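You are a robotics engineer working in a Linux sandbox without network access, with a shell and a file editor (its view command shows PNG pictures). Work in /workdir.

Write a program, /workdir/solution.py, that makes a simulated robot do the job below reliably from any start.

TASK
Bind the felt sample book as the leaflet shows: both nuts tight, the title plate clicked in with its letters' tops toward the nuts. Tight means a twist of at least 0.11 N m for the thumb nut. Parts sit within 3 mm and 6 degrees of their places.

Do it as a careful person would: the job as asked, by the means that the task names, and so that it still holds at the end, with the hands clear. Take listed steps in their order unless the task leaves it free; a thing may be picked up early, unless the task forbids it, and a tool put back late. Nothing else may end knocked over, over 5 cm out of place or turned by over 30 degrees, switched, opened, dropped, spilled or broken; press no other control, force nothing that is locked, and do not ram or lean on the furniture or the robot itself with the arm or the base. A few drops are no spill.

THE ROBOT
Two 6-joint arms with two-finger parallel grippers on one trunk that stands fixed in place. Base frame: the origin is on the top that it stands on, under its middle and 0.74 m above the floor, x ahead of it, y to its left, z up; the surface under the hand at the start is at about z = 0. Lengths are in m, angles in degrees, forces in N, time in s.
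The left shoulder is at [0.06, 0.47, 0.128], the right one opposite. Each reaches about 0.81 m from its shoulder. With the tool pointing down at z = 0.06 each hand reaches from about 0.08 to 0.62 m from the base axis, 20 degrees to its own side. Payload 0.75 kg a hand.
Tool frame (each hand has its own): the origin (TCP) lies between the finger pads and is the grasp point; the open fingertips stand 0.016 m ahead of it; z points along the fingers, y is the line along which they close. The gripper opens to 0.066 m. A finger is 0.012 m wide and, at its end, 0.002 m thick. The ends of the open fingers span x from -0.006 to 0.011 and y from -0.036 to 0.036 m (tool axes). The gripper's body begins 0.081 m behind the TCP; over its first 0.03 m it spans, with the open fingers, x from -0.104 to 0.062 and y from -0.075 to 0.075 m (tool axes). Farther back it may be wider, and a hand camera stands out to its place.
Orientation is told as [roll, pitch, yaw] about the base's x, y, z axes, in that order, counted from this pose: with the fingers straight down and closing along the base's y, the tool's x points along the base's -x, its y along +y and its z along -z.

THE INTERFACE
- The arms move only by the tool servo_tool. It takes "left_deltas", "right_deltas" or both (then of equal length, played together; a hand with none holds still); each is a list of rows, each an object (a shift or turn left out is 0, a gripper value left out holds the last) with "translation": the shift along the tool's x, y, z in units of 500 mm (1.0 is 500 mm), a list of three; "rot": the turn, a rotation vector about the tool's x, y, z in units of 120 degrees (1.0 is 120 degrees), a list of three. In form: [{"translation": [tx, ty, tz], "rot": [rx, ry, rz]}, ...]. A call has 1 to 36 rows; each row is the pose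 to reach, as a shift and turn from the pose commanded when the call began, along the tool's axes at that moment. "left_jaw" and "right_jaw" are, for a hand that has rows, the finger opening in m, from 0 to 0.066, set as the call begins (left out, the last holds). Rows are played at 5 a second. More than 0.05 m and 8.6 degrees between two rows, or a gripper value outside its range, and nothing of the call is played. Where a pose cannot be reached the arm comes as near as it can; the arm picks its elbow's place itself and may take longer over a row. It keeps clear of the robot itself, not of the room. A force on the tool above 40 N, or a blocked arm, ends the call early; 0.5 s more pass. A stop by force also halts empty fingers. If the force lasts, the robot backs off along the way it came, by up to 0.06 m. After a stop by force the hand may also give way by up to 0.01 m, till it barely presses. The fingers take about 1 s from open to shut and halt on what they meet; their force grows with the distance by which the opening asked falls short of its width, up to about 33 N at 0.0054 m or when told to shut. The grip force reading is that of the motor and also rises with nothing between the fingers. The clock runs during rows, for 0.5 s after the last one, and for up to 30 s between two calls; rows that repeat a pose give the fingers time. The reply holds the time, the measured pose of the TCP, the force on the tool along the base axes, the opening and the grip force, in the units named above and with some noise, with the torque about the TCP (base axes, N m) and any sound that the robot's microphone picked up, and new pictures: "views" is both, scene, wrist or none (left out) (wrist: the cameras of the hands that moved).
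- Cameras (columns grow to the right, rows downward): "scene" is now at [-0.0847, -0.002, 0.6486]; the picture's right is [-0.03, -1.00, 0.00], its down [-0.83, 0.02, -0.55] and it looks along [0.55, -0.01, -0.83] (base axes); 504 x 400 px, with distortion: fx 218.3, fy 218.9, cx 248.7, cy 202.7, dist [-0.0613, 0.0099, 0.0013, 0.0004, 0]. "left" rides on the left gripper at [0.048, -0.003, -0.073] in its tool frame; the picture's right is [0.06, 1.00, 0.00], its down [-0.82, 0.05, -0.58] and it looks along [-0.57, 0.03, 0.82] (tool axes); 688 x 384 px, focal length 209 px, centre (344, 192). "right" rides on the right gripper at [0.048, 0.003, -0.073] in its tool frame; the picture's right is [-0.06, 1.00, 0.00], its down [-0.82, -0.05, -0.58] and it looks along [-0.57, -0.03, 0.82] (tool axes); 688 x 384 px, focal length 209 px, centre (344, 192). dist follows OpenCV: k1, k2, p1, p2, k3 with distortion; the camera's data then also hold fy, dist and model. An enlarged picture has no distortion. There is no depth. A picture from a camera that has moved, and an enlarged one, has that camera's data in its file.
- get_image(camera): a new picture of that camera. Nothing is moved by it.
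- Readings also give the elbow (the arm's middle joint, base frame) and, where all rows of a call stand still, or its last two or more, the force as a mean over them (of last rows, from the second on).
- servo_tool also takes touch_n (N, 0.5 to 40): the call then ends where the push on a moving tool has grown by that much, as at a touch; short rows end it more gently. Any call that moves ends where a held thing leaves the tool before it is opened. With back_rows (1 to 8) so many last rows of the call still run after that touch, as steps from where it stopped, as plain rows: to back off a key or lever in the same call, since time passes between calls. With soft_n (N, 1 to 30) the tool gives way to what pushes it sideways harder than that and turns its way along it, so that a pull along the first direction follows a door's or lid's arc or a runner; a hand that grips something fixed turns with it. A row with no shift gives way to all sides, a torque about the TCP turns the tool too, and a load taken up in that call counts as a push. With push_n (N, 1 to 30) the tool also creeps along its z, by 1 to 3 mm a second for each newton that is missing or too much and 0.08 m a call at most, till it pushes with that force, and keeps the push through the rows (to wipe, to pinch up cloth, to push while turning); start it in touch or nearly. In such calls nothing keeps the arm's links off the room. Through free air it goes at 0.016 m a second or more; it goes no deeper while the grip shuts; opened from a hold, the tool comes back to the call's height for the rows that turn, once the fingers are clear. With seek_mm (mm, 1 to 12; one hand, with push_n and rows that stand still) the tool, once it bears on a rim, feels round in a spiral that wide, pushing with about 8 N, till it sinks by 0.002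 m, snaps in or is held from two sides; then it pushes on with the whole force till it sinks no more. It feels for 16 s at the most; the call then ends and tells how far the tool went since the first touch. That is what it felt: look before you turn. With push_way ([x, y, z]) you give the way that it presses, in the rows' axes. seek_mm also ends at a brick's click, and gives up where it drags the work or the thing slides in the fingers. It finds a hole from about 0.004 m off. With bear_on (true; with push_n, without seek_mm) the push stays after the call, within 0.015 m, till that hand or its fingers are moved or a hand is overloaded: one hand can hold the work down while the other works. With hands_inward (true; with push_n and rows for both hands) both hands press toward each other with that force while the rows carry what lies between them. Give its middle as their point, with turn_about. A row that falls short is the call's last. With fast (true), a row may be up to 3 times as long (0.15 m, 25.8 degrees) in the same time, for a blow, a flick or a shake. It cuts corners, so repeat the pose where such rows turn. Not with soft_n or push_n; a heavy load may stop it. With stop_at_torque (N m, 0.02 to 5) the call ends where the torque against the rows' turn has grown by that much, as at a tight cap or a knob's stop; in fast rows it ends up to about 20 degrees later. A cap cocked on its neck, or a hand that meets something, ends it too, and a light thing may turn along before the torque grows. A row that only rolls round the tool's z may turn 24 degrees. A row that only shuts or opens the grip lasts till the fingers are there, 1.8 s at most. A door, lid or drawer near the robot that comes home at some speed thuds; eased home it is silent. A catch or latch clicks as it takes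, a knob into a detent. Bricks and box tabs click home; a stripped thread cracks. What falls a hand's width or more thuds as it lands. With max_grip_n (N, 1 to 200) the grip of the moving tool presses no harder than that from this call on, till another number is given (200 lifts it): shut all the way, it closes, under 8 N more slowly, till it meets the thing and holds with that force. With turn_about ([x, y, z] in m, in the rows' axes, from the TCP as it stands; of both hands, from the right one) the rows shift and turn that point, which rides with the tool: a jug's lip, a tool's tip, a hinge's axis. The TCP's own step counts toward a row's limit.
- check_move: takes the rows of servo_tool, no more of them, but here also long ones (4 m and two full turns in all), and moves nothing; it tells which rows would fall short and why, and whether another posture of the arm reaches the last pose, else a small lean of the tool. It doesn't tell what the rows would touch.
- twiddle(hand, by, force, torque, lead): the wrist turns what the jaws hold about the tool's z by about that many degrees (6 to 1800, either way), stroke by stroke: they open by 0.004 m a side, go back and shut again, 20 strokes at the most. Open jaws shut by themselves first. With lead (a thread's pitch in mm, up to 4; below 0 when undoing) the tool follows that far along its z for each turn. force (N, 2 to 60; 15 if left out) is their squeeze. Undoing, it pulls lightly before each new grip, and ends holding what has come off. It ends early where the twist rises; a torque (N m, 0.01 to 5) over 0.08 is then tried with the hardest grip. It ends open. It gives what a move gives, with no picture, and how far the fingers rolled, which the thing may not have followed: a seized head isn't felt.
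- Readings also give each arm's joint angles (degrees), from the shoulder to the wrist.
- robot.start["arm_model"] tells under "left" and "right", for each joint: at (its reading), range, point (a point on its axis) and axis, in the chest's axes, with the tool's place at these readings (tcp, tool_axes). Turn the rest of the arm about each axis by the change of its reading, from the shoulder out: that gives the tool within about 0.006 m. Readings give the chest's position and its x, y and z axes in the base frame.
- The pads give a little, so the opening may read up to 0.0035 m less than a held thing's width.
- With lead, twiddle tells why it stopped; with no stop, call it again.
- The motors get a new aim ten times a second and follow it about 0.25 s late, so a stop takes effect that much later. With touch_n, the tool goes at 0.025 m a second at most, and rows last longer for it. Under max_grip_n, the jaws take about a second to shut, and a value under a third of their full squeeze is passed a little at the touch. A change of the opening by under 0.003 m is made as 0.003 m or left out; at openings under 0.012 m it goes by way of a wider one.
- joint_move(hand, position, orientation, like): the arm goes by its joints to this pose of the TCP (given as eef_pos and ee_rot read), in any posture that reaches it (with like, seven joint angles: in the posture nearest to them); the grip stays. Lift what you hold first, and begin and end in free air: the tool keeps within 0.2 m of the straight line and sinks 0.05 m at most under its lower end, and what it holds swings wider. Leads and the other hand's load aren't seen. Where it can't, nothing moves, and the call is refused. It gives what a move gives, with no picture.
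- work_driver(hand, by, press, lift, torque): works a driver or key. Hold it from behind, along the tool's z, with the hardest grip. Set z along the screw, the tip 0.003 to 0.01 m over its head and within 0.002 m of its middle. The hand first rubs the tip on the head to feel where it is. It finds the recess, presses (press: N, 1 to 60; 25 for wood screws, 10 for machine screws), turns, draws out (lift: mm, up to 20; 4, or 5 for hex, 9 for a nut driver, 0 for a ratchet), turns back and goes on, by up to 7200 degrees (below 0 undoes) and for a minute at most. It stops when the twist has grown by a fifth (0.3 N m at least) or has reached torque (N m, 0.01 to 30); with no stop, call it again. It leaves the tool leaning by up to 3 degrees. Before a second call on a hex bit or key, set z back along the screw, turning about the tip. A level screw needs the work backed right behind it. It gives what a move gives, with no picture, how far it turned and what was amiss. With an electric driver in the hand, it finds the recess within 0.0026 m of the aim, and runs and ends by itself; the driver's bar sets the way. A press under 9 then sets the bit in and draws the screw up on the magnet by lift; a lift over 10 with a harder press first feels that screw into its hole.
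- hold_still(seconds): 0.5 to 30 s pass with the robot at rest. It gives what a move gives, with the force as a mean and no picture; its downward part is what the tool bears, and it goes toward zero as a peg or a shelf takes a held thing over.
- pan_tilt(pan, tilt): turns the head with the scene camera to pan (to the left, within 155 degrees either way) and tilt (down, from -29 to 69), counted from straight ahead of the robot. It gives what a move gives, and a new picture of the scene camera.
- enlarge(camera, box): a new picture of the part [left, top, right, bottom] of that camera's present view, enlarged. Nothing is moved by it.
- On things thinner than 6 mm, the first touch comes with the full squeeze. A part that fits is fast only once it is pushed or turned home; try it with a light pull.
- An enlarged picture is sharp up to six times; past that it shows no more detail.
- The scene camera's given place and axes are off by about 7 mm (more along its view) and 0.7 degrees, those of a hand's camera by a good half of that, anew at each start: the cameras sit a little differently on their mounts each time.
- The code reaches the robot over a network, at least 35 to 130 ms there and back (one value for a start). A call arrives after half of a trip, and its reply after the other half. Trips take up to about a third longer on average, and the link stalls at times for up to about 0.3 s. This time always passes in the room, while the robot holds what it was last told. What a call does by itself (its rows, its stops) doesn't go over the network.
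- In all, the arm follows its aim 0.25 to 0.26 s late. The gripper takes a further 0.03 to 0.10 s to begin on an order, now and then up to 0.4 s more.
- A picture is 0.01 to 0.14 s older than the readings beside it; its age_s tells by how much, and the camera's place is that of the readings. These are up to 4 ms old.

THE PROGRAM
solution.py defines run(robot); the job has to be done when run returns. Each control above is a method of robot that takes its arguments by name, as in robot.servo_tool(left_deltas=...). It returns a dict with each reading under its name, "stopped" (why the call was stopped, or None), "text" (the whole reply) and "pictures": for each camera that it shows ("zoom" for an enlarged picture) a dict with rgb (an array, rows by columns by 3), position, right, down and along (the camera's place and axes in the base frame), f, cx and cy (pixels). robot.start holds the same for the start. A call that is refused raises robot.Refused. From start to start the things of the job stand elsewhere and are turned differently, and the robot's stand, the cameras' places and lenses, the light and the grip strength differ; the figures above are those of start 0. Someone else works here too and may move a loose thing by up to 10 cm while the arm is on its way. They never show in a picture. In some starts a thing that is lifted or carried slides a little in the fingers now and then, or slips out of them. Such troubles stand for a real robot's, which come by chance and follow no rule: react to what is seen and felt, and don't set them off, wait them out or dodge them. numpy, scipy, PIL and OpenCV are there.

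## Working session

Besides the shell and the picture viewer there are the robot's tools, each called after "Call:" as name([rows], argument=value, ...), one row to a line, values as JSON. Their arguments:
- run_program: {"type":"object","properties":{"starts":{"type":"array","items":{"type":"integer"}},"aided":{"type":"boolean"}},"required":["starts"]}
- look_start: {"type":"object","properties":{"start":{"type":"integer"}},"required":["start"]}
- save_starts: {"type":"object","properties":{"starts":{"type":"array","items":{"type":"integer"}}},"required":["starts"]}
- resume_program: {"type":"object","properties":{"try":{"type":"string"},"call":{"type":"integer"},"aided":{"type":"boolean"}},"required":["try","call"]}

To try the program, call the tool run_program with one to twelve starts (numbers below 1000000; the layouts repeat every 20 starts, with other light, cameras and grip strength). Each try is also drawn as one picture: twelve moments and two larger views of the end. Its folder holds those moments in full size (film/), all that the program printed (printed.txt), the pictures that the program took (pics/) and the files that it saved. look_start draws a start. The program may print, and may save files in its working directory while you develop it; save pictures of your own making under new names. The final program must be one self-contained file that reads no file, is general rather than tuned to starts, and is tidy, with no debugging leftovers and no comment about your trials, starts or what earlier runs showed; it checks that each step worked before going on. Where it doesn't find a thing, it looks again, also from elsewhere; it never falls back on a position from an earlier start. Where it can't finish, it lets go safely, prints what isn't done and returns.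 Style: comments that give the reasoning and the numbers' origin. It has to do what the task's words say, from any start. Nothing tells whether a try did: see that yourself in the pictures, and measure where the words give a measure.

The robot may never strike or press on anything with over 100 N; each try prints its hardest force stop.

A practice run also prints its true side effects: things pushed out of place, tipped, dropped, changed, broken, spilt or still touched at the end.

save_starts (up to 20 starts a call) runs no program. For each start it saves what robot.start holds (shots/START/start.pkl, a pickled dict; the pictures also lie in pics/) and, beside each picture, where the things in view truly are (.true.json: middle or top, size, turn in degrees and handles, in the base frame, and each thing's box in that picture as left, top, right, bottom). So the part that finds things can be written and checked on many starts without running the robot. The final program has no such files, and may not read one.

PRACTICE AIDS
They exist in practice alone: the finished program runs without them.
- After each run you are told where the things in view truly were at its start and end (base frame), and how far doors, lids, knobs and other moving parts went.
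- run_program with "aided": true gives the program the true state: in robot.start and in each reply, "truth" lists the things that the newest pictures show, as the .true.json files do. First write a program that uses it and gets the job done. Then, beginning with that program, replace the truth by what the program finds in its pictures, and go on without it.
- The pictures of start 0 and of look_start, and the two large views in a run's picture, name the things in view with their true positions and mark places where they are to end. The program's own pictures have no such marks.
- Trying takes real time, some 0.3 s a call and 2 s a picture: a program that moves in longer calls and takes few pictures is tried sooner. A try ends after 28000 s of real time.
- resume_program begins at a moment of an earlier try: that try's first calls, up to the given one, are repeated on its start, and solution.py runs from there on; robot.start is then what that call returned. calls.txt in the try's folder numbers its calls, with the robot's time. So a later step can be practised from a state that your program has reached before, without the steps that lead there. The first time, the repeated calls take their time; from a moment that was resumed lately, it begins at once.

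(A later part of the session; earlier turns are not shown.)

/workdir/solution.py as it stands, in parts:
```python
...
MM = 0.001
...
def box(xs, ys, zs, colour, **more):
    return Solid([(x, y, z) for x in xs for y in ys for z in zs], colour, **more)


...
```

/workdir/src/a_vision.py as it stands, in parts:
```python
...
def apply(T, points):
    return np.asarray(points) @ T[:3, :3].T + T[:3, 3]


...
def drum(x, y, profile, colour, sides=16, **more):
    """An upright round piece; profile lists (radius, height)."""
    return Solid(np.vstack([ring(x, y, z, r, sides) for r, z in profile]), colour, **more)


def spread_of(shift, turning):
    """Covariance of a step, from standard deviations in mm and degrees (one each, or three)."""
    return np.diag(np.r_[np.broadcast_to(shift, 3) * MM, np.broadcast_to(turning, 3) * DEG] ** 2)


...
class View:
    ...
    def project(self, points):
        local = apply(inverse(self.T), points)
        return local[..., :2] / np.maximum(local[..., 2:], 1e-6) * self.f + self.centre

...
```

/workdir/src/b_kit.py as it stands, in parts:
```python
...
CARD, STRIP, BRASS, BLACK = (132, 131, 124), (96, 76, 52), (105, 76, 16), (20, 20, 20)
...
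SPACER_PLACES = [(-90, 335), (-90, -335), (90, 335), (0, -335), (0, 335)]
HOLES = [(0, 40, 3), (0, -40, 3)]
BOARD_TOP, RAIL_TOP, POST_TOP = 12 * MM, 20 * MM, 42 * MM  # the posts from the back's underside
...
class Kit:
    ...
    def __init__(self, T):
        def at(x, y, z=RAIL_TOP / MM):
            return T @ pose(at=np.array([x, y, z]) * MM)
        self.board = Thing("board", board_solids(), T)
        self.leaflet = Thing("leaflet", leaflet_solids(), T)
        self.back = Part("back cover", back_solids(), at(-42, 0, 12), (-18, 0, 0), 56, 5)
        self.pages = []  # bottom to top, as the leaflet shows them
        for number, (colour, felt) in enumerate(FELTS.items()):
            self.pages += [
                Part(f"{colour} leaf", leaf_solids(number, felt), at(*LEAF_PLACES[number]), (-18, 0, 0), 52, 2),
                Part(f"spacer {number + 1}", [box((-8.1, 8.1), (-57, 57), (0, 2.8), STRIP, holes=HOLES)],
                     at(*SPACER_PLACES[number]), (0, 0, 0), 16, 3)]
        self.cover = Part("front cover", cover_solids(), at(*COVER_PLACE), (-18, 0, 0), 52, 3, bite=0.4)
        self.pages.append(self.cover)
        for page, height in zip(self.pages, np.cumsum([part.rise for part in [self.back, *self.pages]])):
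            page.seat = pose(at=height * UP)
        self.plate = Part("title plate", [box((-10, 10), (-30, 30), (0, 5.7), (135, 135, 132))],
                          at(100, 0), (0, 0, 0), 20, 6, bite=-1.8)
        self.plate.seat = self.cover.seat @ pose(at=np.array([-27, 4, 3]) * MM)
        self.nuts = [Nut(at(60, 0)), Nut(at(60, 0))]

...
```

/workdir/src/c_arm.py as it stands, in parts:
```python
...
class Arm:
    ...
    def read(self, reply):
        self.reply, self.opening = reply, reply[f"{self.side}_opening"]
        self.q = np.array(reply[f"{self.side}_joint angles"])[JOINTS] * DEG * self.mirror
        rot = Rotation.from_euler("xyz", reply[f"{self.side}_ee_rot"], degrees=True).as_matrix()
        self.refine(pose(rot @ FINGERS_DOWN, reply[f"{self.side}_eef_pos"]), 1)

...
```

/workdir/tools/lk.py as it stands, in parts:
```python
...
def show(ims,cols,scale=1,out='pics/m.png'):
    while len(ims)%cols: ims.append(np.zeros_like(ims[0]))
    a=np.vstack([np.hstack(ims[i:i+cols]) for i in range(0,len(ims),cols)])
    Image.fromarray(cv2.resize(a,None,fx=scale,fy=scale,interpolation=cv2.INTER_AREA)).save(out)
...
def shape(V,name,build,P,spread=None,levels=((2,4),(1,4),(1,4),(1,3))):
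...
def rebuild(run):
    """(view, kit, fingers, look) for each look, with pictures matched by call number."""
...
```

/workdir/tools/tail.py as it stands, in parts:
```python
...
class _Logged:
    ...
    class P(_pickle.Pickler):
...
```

View /workdir/pics/m.png

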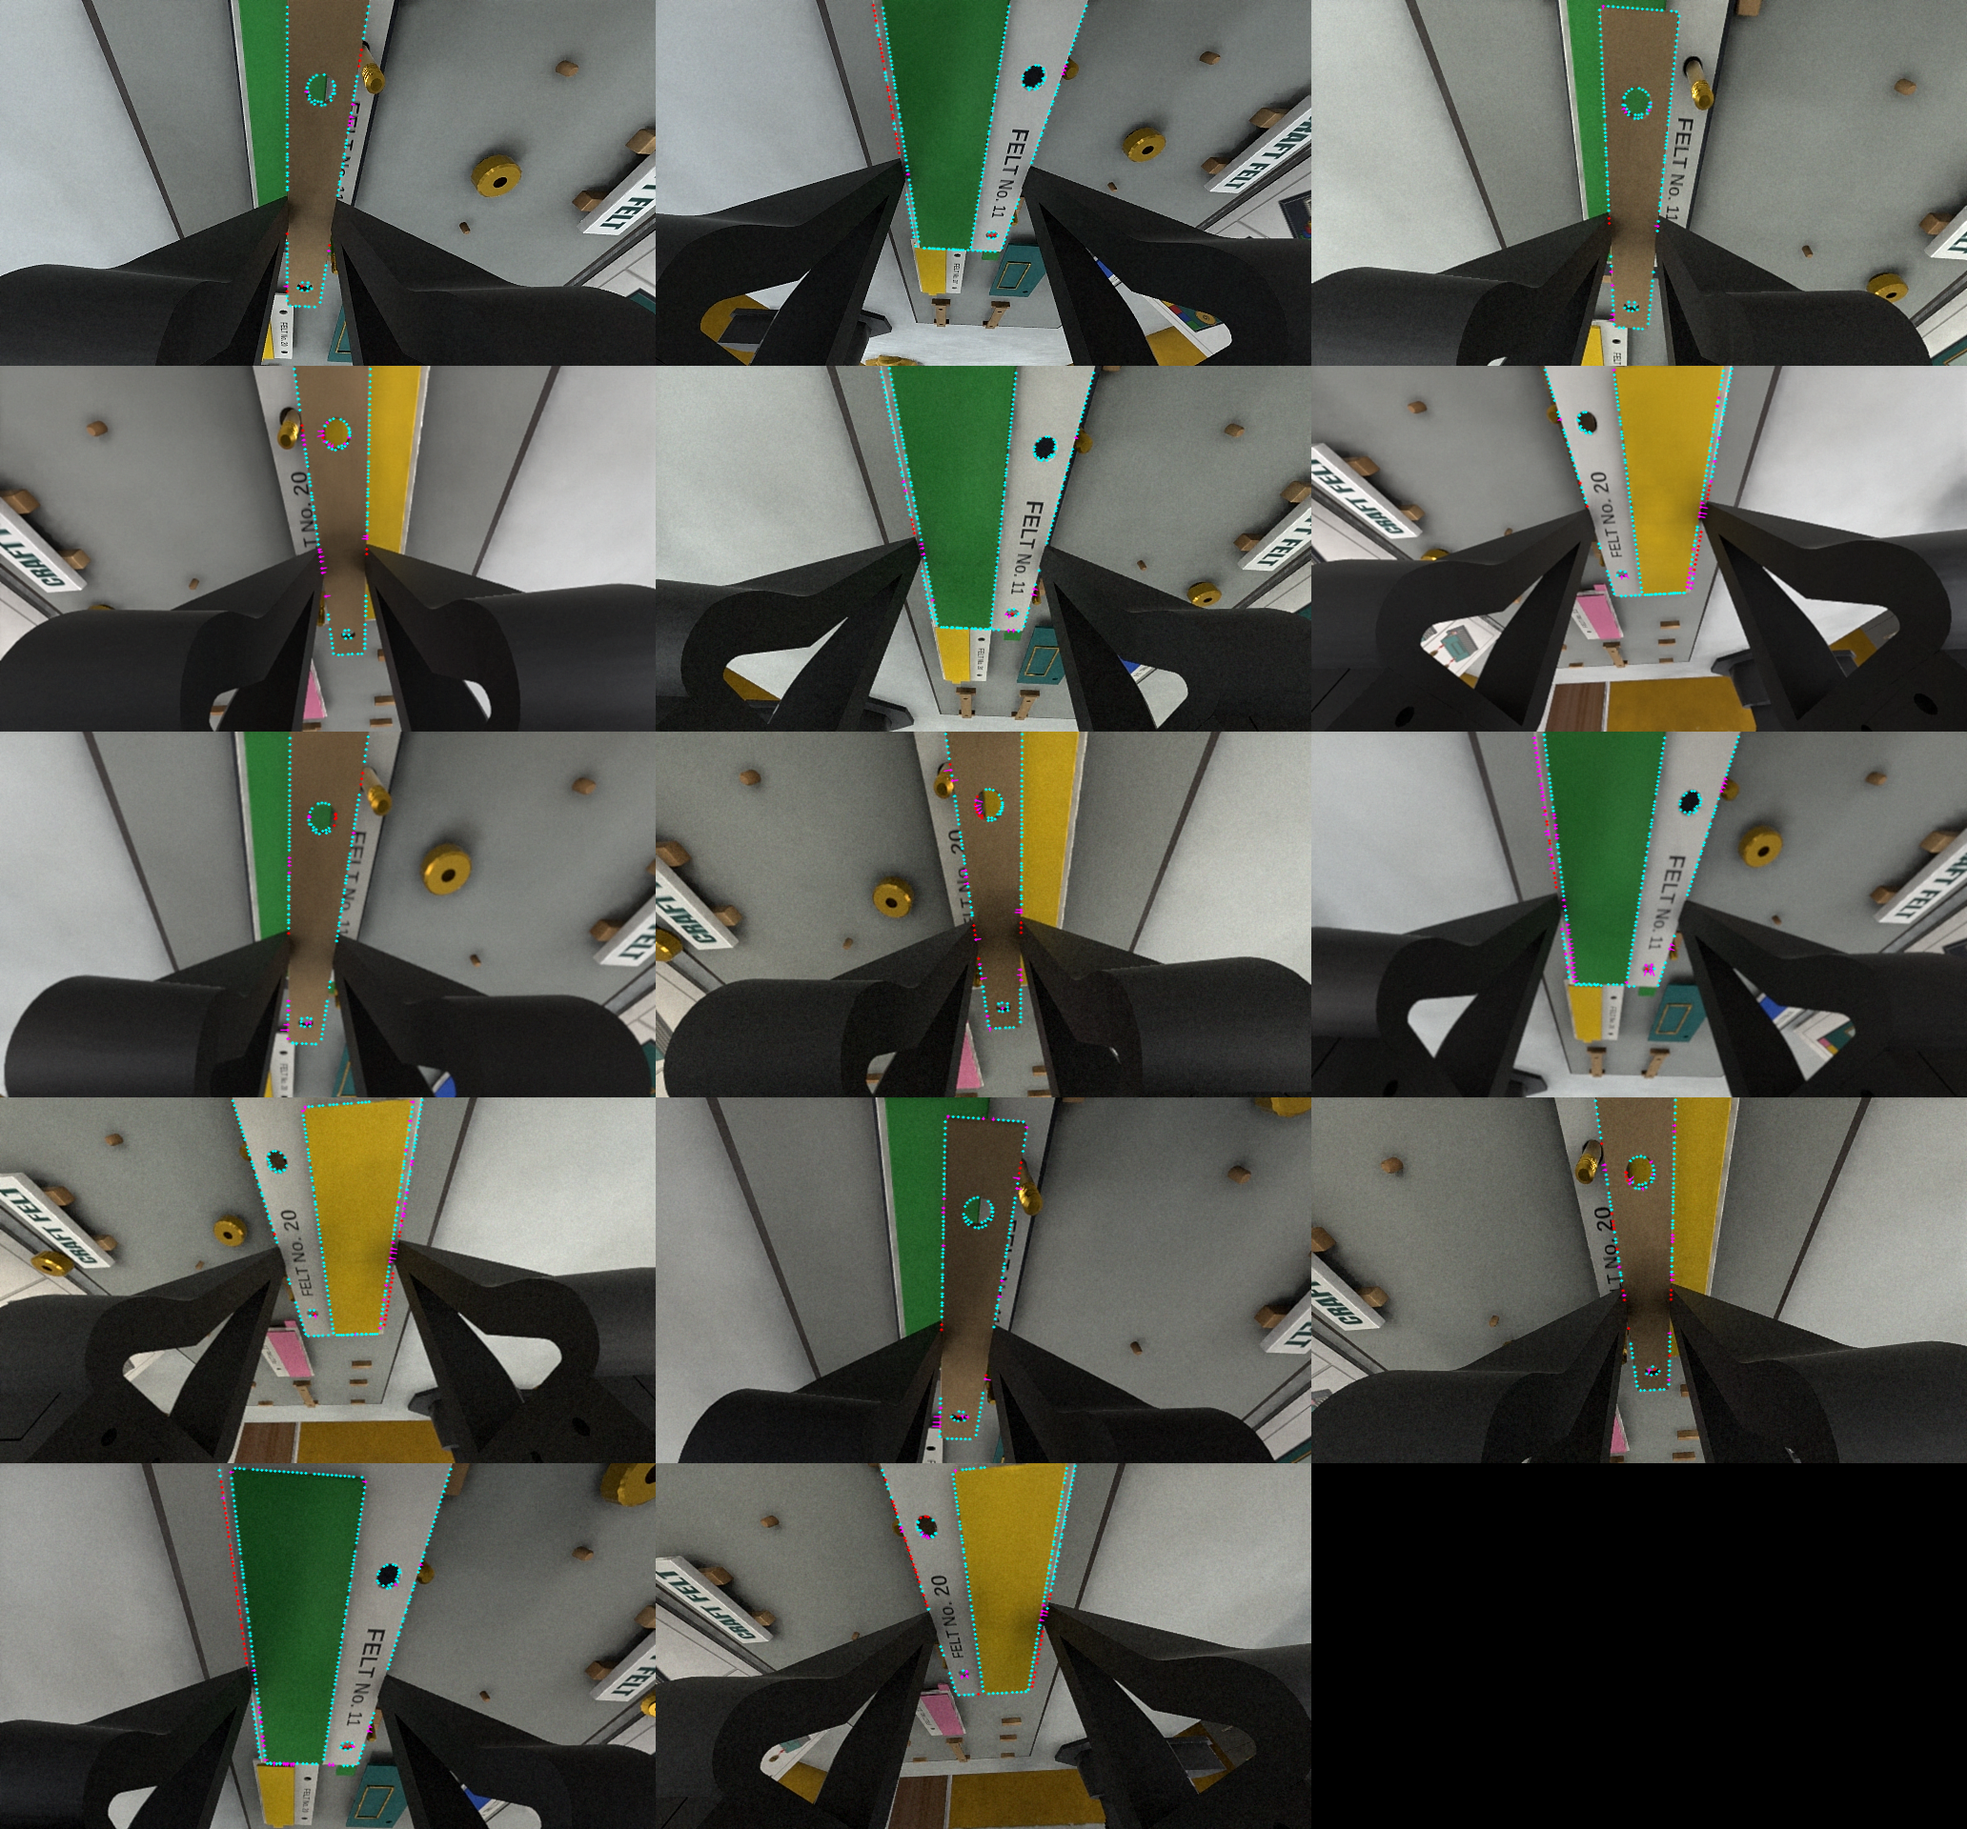

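```bash
cd /workdir; sed -i 's/HOLES = \[(0, 40, 3), (0, -40, 3)\]/HOLES = [(0, 40, 3.3), (0, -40, 3.3)]/; s/box((-8.1, 8.1), (-57, 57), (0, 2.8)/box((-8, 8), (-57, 57), (0, 2.8)/' src/b_kit.py
cat > /tmp/h3.py <<'EOF'
exec(open('/workdir/tools/lk.py').read())
ims=[]
for run in ('033_start2','033_start1','033_start4','033_start10'):
    get,L=rebuild(run); idx=[]
    for i,l in enumerate(L['looks']):
        B=l['things']['back cover']; d=np.linalg.norm(l['T'][:3,3]-B[:3,3])
        if d<0.19 and not l['held'] and np.linalg.norm(l['things']['front cover'][:2,3]-B[:2,3])>0.02: idx.append(i)
    V=[get(i) for i in idx[:8]]
    print(run,idx[:8],end=' ')
    def build(P):
        return [box((-46, 10), (-69, 69), (0, 4.8), (34, 36, 42))]+[drum(P['x'], s*P['y'], [(P['r0'], 4),(P['r0'], 31)], BRASS) for s in (1,-1)]+[drum(P['x'], s*P['y'], [(P['r'], 31), (P['r'], P['h1']), (P['r2'], P['h'])], BRASS) for s in (1,-1)]
    I=shape(V,'back cover',build,dict(x=0,y=40,r0=2.5,r=2.5,h1=40.9,r2=1.6,h=42),spread=spread_of(0.2,0.1),levels=((1,4),(1,4),(1,4),(1,3),(1,3)))
    for (v,kit,fg,l),im in list(zip(V,I))[:3]:
        for y in (40,-40):
            c=(v.project(apply(kit.back.T,[0,y*MM,0.033]))).astype(int); p=np.pad(np.clip(v.rgb*1.7,0,255).astype('u1'),((40,40),(40,40),(0,0)))
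            c=c.clip(0,[687,383]); ims.append(cv2.resize(p[c[1]:c[1]+80,c[0]:c[0]+80],None,fx=4,fy=4,interpolation=cv2.INTER_CUBIC))
show(ims,6)
EOF
python /tmp/h3.py; for s in 1 4 10; do echo "--- $s"; grep -E "^==|engaged|seen|ledge|: it|: the|lies|STOP" runs/033_start$s/printed.txt | cut -c1-100 | head -75; done
```

```text
033_start2 [7] back cover {'x': 0.33, 'y': 39.8, 'r0': 2.42, 'r': 2.54, 'h1': 40.58, 'r2': 1.79, 'h': 42.25} [0.14 0.19 0.11 0.11 0.42 0.46 0.42] rms 0.1855723004183657
033_start1 [9, 13, 17, 32, 36, 40, 44, 58] back cover {'x': -0.19, 'y': 39.85, 'r0': 2.24, 'r': 2.63, 'h1': 40.39, 'r2': 1.71, 'h': 42.01} [0.06 0.11 0.09 0.05 0.35 0.36 0.37] rms 0.333501222448934
033_start4 [7, 11, 15, 21, 25, 30, 34, 40] back cover {'x': -0.28, 'y': 40.09, 'r0': 2.24, 'r': 2.67, 'h1': 39.91, 'r2': 1.51, 'h': 41.75} [0.06 0.09 0.08 0.05 0.3  0.37 0.37] rms 0.5144145589297753
033_start10 [8, 14, 18, 32, 37, 41, 45, 52] back cover {'x': -0.08, 'y': 39.94, 'r0': 2.25, 'r': 2.64, 'h1': 40.51, 'r2': 1.61, 'h': 41.97} [0.06 0.09 0.07 0.04 0.29 0.39 0.38] rms 0.41537872351421423
--- 1
== green leaf
   engaged [ 0.17  1.75 -1.87  0.78  0.59  0.21] [-2.5, 3.2, -1.4]
   engaged [ 0.    1.26 -1.98  0.67  0.4   0.06] [-0.2, 1.2, -0.7]
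   engaged [ 0.93 -0.14 -3.76  0.25  0.04 -0.03] [-0.8, 1.9, -1.0]
   seen [-0.73 -0.06 -3.77  0.2   0.34  0.03] [-0.8, 1.9, -1.0]
   ledge [  0.71   1.18 -14.23   0.64   1.     0.16] [-0.8, 2.2, -1.4]
  lies True 0.98 [-0.35  0.42  0.17  0.08 -0.09  0.06]
== spacer 1
   engaged [ 0.9   0.54 -7.41  0.82  0.08  0.02] [-1.2, 2.9, -2.2]
   seen [-0.58  0.4  -6.91  0.4   0.62  0.15] [-1.2, 2.9, -2.2]
   ledge [  1.48  -0.14 -16.27   0.68   0.81   0.15] [0.2, 0.7, -1.1]
  lies True 0.98 [ 0.12 -0.09  0.7   0.    0.07  0.05]
== blue leaf
   engaged [-0.19 -0.72 -6.67 -0.91  0.72 -0.12] [0.6, 0.6, -0.6]
   seen [-0.22 -0.85 -7.38 -3.65  0.09 -0.14] [0.6, 0.6, -0.6]
   ledge [  0.3   -0.11 -14.96  -2.11  -0.99   0.25] [0.1, 0.3, -1.1]
  lies True 0.98 [ 0.02 -0.33  0.25 -0.16 -0.91  0.05]
== spacer 2
   engaged [ 0.12 -0.43 -1.8  -0.36  0.4  -0.01] [3.3, 4.6, 4.0]
   engaged [ 0.54 -0.31 -1.92 -0.47  0.08 -0.02] [-3.1, -5.4, -0.8]
   engaged [ 0.21  0.19 -1.86 -0.46  0.2   0.04] [-4.2, -7.4, 0.0]
   engaged [ 0.62  0.3  -2.4  -0.43 -0.   -0.  ] [-1.3, -2.0, -0.4]
   seen [ 0.28 -0.44 -1.11 -0.84  0.14  0.32] [-1.3, -2.0, -0.4]
   engaged [ 0.51  0.48 -1.11 -0.12  0.12 -0.21] [-1.6, -2.2, -1.0]
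   engaged [ 0.04  0.52 -2.06 -0.35  0.43  0.1 ] [-1.0, -3.2, 0.1]
   seen [-0.56 -0.97 -0.7  -0.65  0.5   0.11] [-1.0, -3.2, 0.1]
spacer 2: it does not go on
   engaged [ 0.28  0.54 -5.39 -0.35  0.5   0.07] [-1.6, -2.8, -2.1]
   seen [ 0.46 -0.32 -5.31  1.32  0.43  0.13] [-1.6, -2.8, -2.1]
   ledge [ -0.03   1.28 -15.11   1.11   0.87  -0.05] [-1.1, -1.8, -0.6]
  lies True 0.99 [ 0.12 -0.04  0.68 -0.05  0.07  0.06]
== red leaf
   engaged [ 0.24  1.01 -5.57  0.73  0.51  0.26] [-1.3, 3.1, -1.7]
   seen [-0.92 -1.96 -5.45  0.26  0.78  0.02] [-1.3, 3.1, -1.7]
   ledge [  0.74   0.51 -14.91   1.65   0.96  -0.  ] [-3.1, 3.8, -2.1]
  lies True 0.97 [-0.07  0.29 -0.08  0.09 -0.71  0.13]
== spacer 3
   engaged [ 0.59  1.   -4.74  0.79  0.2  -0.08] [0.5, -1.8, -0.3]
   seen [-0.87  0.28 -4.05  1.05  0.61 -0.2 ] [0.5, -1.8, -0.3]
   ledge [  0.78   0.03 -13.51   1.37   1.1   -0.11] [-1.4, 3.6, 0.2]
  lies False 0.98 [ 0.07  0.05  0.1   0.01  0.   -0.07]
== yellow leaf
   engaged [-0.3  -0.23 -5.39 -0.74  0.7   0.15] [-0.8, 0.3, 0.2]
   seen [-0.29 -0.49 -5.36 -0.63  1.06  0.13] [-0.8, 0.3, 0.2]
   ledge [  0.16   0.83 -13.51  -0.9    1.22   0.02] [0.7, 2.5, -0.7]
  lies True 0.98 [ 0.33 -0.42 -0.09 -0.1  -0.64 -0.01]
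== spacer 4
   engaged [ 0.55 -0.35 -0.99 -0.33  0.21 -0.19] [-1.1, -3.4, 0.1]
   engaged [ 0.69  0.3  -1.2  -0.28  0.39 -0.19] [-1.0, -1.9, -0.5]
   engaged [ 0.53 -0.46 -1.36 -0.44  0.42 -0.14] [-1.1, -1.6, 1.7]
   engaged [-0.08 -0.28 -1.12 -0.36  0.31  0.15] [-4.3, -6.3, 0.3]
   engaged [-0.12  0.72 -1.16 -0.26  0.06 -0.  ] [-0.3, -2.3, 0.1]
   engaged [ 0.36  0.36 -1.25 -0.37  0.06 -0.09] [2.8, 5.5, 4.1]
spacer 4: it does not go on
  STOPPED 344 servo_tool stopped in row 16 (right hand): the held thing left the tool; the commanded
spacer 4: stopped in row 16 (right hand): the held thing left the tool; the commanded pose is now th
   engaged [ 1.06  0.66 -2.1  -0.12  0.06 -0.07] [-1.1, -1.7, -1.1]
   seen [ 1.24  1.13 -2.29  0.03  1.14 -0.03] [-1.1, -1.7, -1.1]
   ledge [  0.23   1.01 -16.45  -1.14   1.79  -0.  ] [4.0, 7.7, -0.6]
  lies False 1.00 [-0.47  0.05  0.08  0.   -0.06  0.08]
== pink leaf
   engaged [ 0.98  0.47 -6.53  0.52  0.76  0.09] [0.8, -0.3, -0.5]
   seen [-0.74 -0.39 -6.77  0.49  1.09  0.32] [0.8, -0.3, -0.5]
   ledge [  0.19   1.41 -13.78   1.42   1.25  -0.05] [-1.9, 3.7, -1.6]
  lies True 0.99 [-0.49  0.58 -0.15  0.16 -0.47 -0.02]
== spacer 5
   engaged [ 0.46 -1.07 -2.44 -0.    0.39 -0.03] [1.4, -2.0, 0.0]
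   seen [-1.44 -1.01 -0.85  1.18  0.87 -0.41] [1.4, -2.0, 0.0]
   engaged [ 0.37  1.54 -6.84  0.89  0.89  0.17] [0.1, -0.5, -0.5]
   seen [-1.39  1.39 -4.1   2.56  0.67  0.07] [0.1, -0.5, -0.5]
   ledge [ 0.53 -0.41 -8.8   0.83 -0.18  0.03] [4.1, -5.5, 6.8]
   ledge [  0.77  -0.51 -10.38   1.71  -1.22   0.01] [-0.5, 2.2, 2.5]
spacer 5: it is not in the fingers as it should be
  STOPPED 452 servo_tool stopped in row 6 (left hand): the held thing left the tool; the commanded p
spacer 5: stopped in row 6 (left hand): the held thing left the tool; the commanded pose is now the 
--- 4
== green leaf
   engaged [ 0.64  1.03 -2.59  0.65  0.22 -0.06] [-1.4, 2.5, 0.0]
   seen [-0.51  1.09 -2.2   0.46  0.22 -0.07] [-1.4, 2.5, 0.0]
   ledge [  0.19   0.99 -15.34   1.24   0.89   0.09] [-0.4, 1.4, -1.2]
  lies True 0.97 [ 0.1  -0.18  0.93 -0.05 -0.51 -0.07]
== spacer 1
   engaged [-0.23  0.04 -4.72  0.66  0.48  0.19] [0.6, -2.1, 0.6]
   seen [-0.89 -1.25 -4.12  1.18  0.34  0.19] [0.6, -2.1, 0.6]
   ledge [ -0.24   0.68 -16.35   2.54   0.85   0.  ] [0.0, -1.2, -1.4]
  lies True 0.99 [-0.04  0.01  0.61  0.03 -0.02 -0.02]
== blue leaf
   engaged [ 0.57  0.42 -5.38 -0.52  0.3   0.21] [-1.6, -3.3, -1.5]
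   seen [ 0.49 -0.14 -5.23 -0.48  0.43  0.13] [-1.6, -3.3, -1.5]
   ledge [  0.81  -0.5  -11.33  -0.92   0.5    0.07] [-3.1, -4.3, -0.1]
  lies True 0.98 [ 0.38 -0.28  0.47 -0.08 -0.52 -0.24]
== spacer 2
   engaged [ 0.07  0.12 -1.77 -0.41  0.47 -0.16] [0.9, 0.8, 0.6]
   engaged [-0.49  1.18 -3.51 -0.28  0.1   0.25] [2.7, 3.3, 0.3]
   seen [-0.66  1.49 -2.48 -0.9   0.38  0.25] [2.7, 3.3, 0.3]
   ledge [-1.05  0.69 -9.93 -1.17 -0.48 -0.01] [-3.5, -5.3, -0.6]
   ledge [ -0.44  -1.02 -15.6    0.32   0.52  -0.27] [-1.1, -2.2, -1.4]
  lies True 0.99 [ 0.09 -0.11  0.1  -0.06  0.04 -0.3 ]
== red leaf
   engaged [ 0.9  -0.42 -3.11  0.33 -0.03 -0.15] [0.1, -0.3, 0.5]
   seen [-0.38 -0.85 -2.85  0.23 -0.27 -0.1 ] [0.1, -0.3, 0.5]
   ledge [  0.36   0.9  -12.16   1.     0.28   0.2 ] [-2.0, 3.5, 0.0]
  lies True 0.96 [-0.22  0.08  0.62  0.03 -1.06  0.02]
== spacer 3
   engaged [-0.72 -0.53 -1.87  0.42  0.69  0.04] [-0.5, 0.2, -0.2]
   engaged [ 1.13 -0.62 -3.63  0.26  0.15  0.03] [0.3, 0.3, -0.7]
   seen [ 0.37 -1.4  -3.1   0.17 -0.6  -0.17] [0.3, 0.3, -0.7]
   ledge [ -0.36  -0.47 -15.43   1.45   0.35  -0.4 ] [-1.6, 1.8, -1.7]
  lies True 1.00 [-0.26  0.03  0.72  0.07 -0.08 -0.05]
== yellow leaf
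   engaged [-0.22 -0.83 -5.24 -0.88  0.37  0.18] [-2.5, -4.6, -1.8]
   seen [ 0.08 -0.74 -4.62 -0.9   0.47  0.21] [-2.5, -4.6, -1.8]
   ledge [ -0.33  -1.29 -16.18  -1.78   0.89  -0.07] [1.1, 1.5, 0.2]
  lies True 0.98 [ 0.57 -0.42  0.71 -0.17  0.    0.02]
== spacer 4
   engaged [-0.2  -0.17 -0.66 -0.28  0.43  0.11] [-1.7, -1.6, 0.9]
   engaged [ 0.38  0.66 -1.41 -0.4   0.18  0.04] [0.9, 0.7, 1.6]
   engaged [ 0.14  0.62 -2.67 -0.09  0.15  0.1 ] [-0.3, 2.1, 0.4]
   seen [ 0.05 -1.04 -3.13  1.08  0.02  0.22] [-0.3, 2.1, 0.4]
   ledge [  0.58   0.36 -11.83   0.84   0.28  -0.18] [-0.6, -0.8, 0.2]
  lies True 1.00 [-0.61 -0.15 -0.17 -0.07 -0.07 -0.1 ]
== pink leaf
   engaged [ 0.19  0.7  -7.02  0.98  0.8   0.09] [1.7, -1.3, -1.5]
   seen [-0.74  0.05 -7.2   0.46  1.38  0.13] [1.7, -1.3, -1.5]
   ledge [  0.1    0.55 -15.77   1.14   1.6    0.02] [2.3, -3.6, -0.9]
  lies True 0.99 [-0.11  0.27  0.21  0.02 -0.56 -0.02]
== spacer 5
   engaged [ 1.15 -0.86 -3.28  0.23  0.    0.25] [1.5, -1.9, 0.3]
   seen [ 0.68 -1.47 -2.7   0.86 -0.5   0.41] [1.5, -1.9, 0.3]
   ledge [  1.03  -0.79 -11.35   1.49  -0.14   0.18] [1.4, -0.5, -0.8]
  lies True 0.98 [0.23 0.   0.46 0.04 0.01 0.25]
== front cover
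   engaged [ 0.3  -0.07 -4.83 -0.74  0.53 -0.08] [0.2, 1.3, -0.9]
   seen [-0.36 -0.77 -5.14 -0.73  0.77 -0.02] [0.2, 1.3, -0.9]
   ledge [  0.52  -0.05 -11.39  -0.92   0.62  -0.05] [2.0, 3.3, 0.7]
  lies True 0.94 [ 0.33 -0.32 -0.62 -0.09 -1.38  0.03]
== thumb nut
   engaged [-1.    1.64 -3.67  0.8   0.85  0.67] [-0.3, 1.9, -0.7]
   seen [-0.3   0.65 -4.14  0.6   1.08  0.52] [-0.3, 1.9, -0.7]
  lies True 0.87 [ 0.21  0.2  -0.35 -0.29  0.34 -0.  ]
== thumb nut
   engaged [ 0.81  1.59 -3.81  0.49  1.19  1.68] [-1.1, 0.7, -2.4]
thumb nut: it is not in the fingers as it should be
   engaged [ 1.13  0.87 -4.95  1.23 -0.21 -2.43] [0.5, -0.6, -1.1]
   seen [ 0.95  1.   -4.6  -1.3  -1.44 -2.32] [0.5, -0.6, -1.1]
  lies True 0.81 [ 0.07  0.06 -0.45 -0.09  0.09 -0.01]
== title plate
   engaged [ 0.21 -0.72  1.48 -0.23  0.4   0.16] [-1.5, 2.1, 0.8]
   seen [-0.43  0.71  1.37 -5.41  0.47 -0.25] [-1.5, 2.1, 0.8]
  lies True 0.84 [-0.18  0.    0.57  0.02 -0.13 -0.17]
  lies True 0.83 [-0.2   0.    0.44  0.03 -0.16 -0.25]
--- 10
== green leaf
   engaged [-0.15 -0.02 -1.68  0.57  0.48  0.13] [-2.2, 4.7, -0.4]
   engaged [-0.47  0.53 -4.98  1.11  0.48  0.09] [0.8, 0.7, -0.4]
   seen [-0.85 -0.18 -4.75  0.99  0.47  0.01] [0.8, 0.7, -0.4]
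   ledge [  0.19   0.38 -13.42   1.06   0.88   0.17] [-1.1, 1.1, 0.7]
  lies True 0.98 [-0.13 -0.25  0.52 -0.07 -0.17  0.2 ]
== spacer 1
   engaged [ 0.15  0.78 -3.34  0.58  0.34  0.03] [-1.5, 2.4, -1.7]
   seen [-0.16 -0.79 -3.55  0.6   0.66  0.11] [-1.5, 2.4, -1.7]
   ledge [  2.11  -0.04 -11.01   0.74   1.04   0.17] [-1.8, 3.7, 2.7]
   ledge [ 1.6   1.12 -8.48  0.67  0.03  0.03] [-2.0, 6.5, 3.9]
   ledge [  0.74  -0.67 -11.76  -0.06   0.01  -0.22] [0.7, -1.2, 0.5]
  lies True 0.99 [ 0.03  0.41  0.44  0.   -0.1  -0.31]
== blue leaf
   engaged [-0.75 -0.27 -4.74 -0.59  0.53  0.26] [4.2, 7.4, 0.3]
   seen [-0.78 -0.95 -4.72 -0.31  0.45  0.19] [4.2, 7.4, 0.3]
   ledge [  0.03   0.75 -13.02  -0.38   0.39  -0.09] [-1.2, -1.0, -2.1]
  lies True 0.98 [ 0.02 -0.3   0.21 -0.13 -0.6   0.15]
== spacer 2
   engaged [ 0.45 -0.17 -0.87  0.32 -0.24 -0.08] [1.9, 4.6, 1.6]
   engaged [ 0.77  0.63 -1.31 -0.21  0.05 -0.01] [1.1, 2.1, 1.1]
   engaged [-0.15  0.04 -1.27 -0.25  0.15 -0.04] [-2.6, -4.8, 0.0]
   engaged [ 0.56  0.71 -1.39 -0.02  0.03  0.02] [2.4, 4.0, 1.9]
   engaged [ 0.25  0.35 -1.11 -0.13  0.14 -0.05] [0.3, 1.4, 0.6]
   engaged [ 0.16  0.61 -0.96 -0.32  0.27 -0.04] [-0.6, -1.0, 0.3]
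spacer 2: it does not go on
   engaged [ 0.07 -0.15 -4.52 -0.53  0.07  0.04] [3.4, 5.9, 2.5]
   seen [ 0.18 -0.41 -3.83 -1.28  0.1   0.13] [3.4, 5.9, 2.5]
   ledge [  0.35   0.98 -13.33  -1.47   0.33   0.1 ] [-2.6, -3.0, -1.4]
  lies True 0.99 [ 0.17 -0.04  0.41 -0.03  0.05  0.01]
== red leaf
   engaged [ 0.4  -0.28 -1.81  0.24  0.1  -0.05] [-2.8, 3.7, 0.0]
   engaged [-0.05  1.34 -2.15  0.66  0.39  0.16] [-0.9, 2.8, -0.7]
   seen [-0.44 -0.15 -2.22  0.54  0.81  0.18] [-0.9, 2.8, -0.7]
   ledge [ -0.22   0.42 -17.73   1.4    1.69   0.19] [0.1, -0.2, -1.1]
  lies True 0.97 [ 0.97 -0.28 -0.08 -0.14 -1.06 -0.06]
== spacer 3
   engaged [-0.63  1.77 -3.28  0.82  0.58 -0.03] [-1.3, 2.1, -0.5]
   seen [-0.79  0.51 -3.53  0.8   0.6  -0.02] [-1.3, 2.1, -0.5]
   ledge [  0.55   0.44 -14.28   1.01   1.03  -0.04] [0.7, 2.4, -0.9]
  lies True 1.00 [-0.44 -0.03 -0.11 -0.01 -0.01  0.09]
== yellow leaf
   engaged [-0.92 -0.3  -5.21 -0.78  0.38  0.16] [-0.9, -3.6, -2.4]
   seen [-1.05 -0.9  -5.29 -0.84  0.32  0.17] [-0.9, -3.6, -2.4]
   ledge [  0.35   0.18 -15.01  -1.04   0.23  -0.09] [-2.0, -4.6, -1.8]
  lies True 0.98 [-0.35 -0.36 -0.41 -0.05 -0.76  0.13]
== spacer 4
   engaged [-0.34  0.72 -2.9  -0.31  0.03 -0.08] [2.7, 6.6, 1.1]
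   seen [-0.04  0.49 -3.33  0.38 -0.08 -0.03] [2.7, 6.6, 1.1]
   ledge [-0.93  1.43 -9.43 -0.33 -0.57  0.12] [5.2, 9.5, 2.0]
   ledge [ -0.36   2.7  -10.68  -1.88  -1.79   0.11] [-2.0, -2.6, -1.5]
   ledge [  0.49   2.31 -10.04  -1.1   -1.85  -0.09] [-0.7, 4.2, -0.9]
   ledge [  0.47   2.51 -11.38   0.02  -1.36  -0.11] [2.5, 5.6, 1.3]
  lies False 0.99 [ 0.15  0.   -0.01  0.01  0.02  0.31]
== pink leaf
   engaged [ 1.25 -0.72 -0.74 -0.01 -0.06  0.1 ] [1.0, -1.1, 0.5]
   engaged [-0.17  0.59 -1.9   0.9   0.17 -0.12] [0.0, -0.1, -0.1]
   engaged [ 0.38  0.36 -1.83  0.35  0.16 -0.19] [-2.2, 4.5, -2.3]
   engaged [ 0.06  0.74 -0.27  0.48 -0.15  0.03] [1.1, -2.5, 0.7]
   engaged [ 0.86 -0.19 -1.16  0.39 -0.24  0.02] [-1.7, 2.1, 0.5]
   engaged [-0.78  0.68 -3.65  0.58  0.44 -0.06] [-1.3, 3.4, -1.9]
   seen [-0.92 -0.43 -3.7   0.56  0.6   0.07] [-1.3, 3.4, -1.9]
   ledge [  0.61   0.79 -14.55   0.97   1.23  -0.  ] [-0.4, 1.0, -1.1]
  lies True 0.99 [ 0.24  0.16 -0.04  0.04 -0.65 -0.04]
== spacer 5
   engaged [ 0.02  0.52 -3.96  0.61  0.42 -0.17] [2.1, -2.5, -1.0]
   seen [-0.49 -0.17 -3.15  0.94 -0.01 -0.18] [2.1, -2.5, -1.0]
   ledge [ -0.11   0.29 -10.33   0.91   0.58   0.04] [-0.3, 1.3, -0.1]
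   ledge [ -0.28   0.82 -11.68   0.83   0.38  -0.05] [0.0, 0.7, 0.0]
  lies True 0.99 [-0.02  0.05  0.42  0.08 -0.12 -0.09]
== front cover
   engaged [ 0.38  0.07 -1.27 -0.15 -0.03 -0.04] [1.4, 2.8, 1.5]
   engaged [ 1.3   0.16 -1.82 -0.52  0.07  0.04] [-2.5, -4.9, -1.2]
   engaged [ 0.63  1.71 -5.03 -0.18  0.07  0.15] [-0.6, -1.1, -1.6]
   seen [ 0.43  0.83 -5.2  -0.29  0.19 -0.07] [-0.6, -1.1, -1.6]
```

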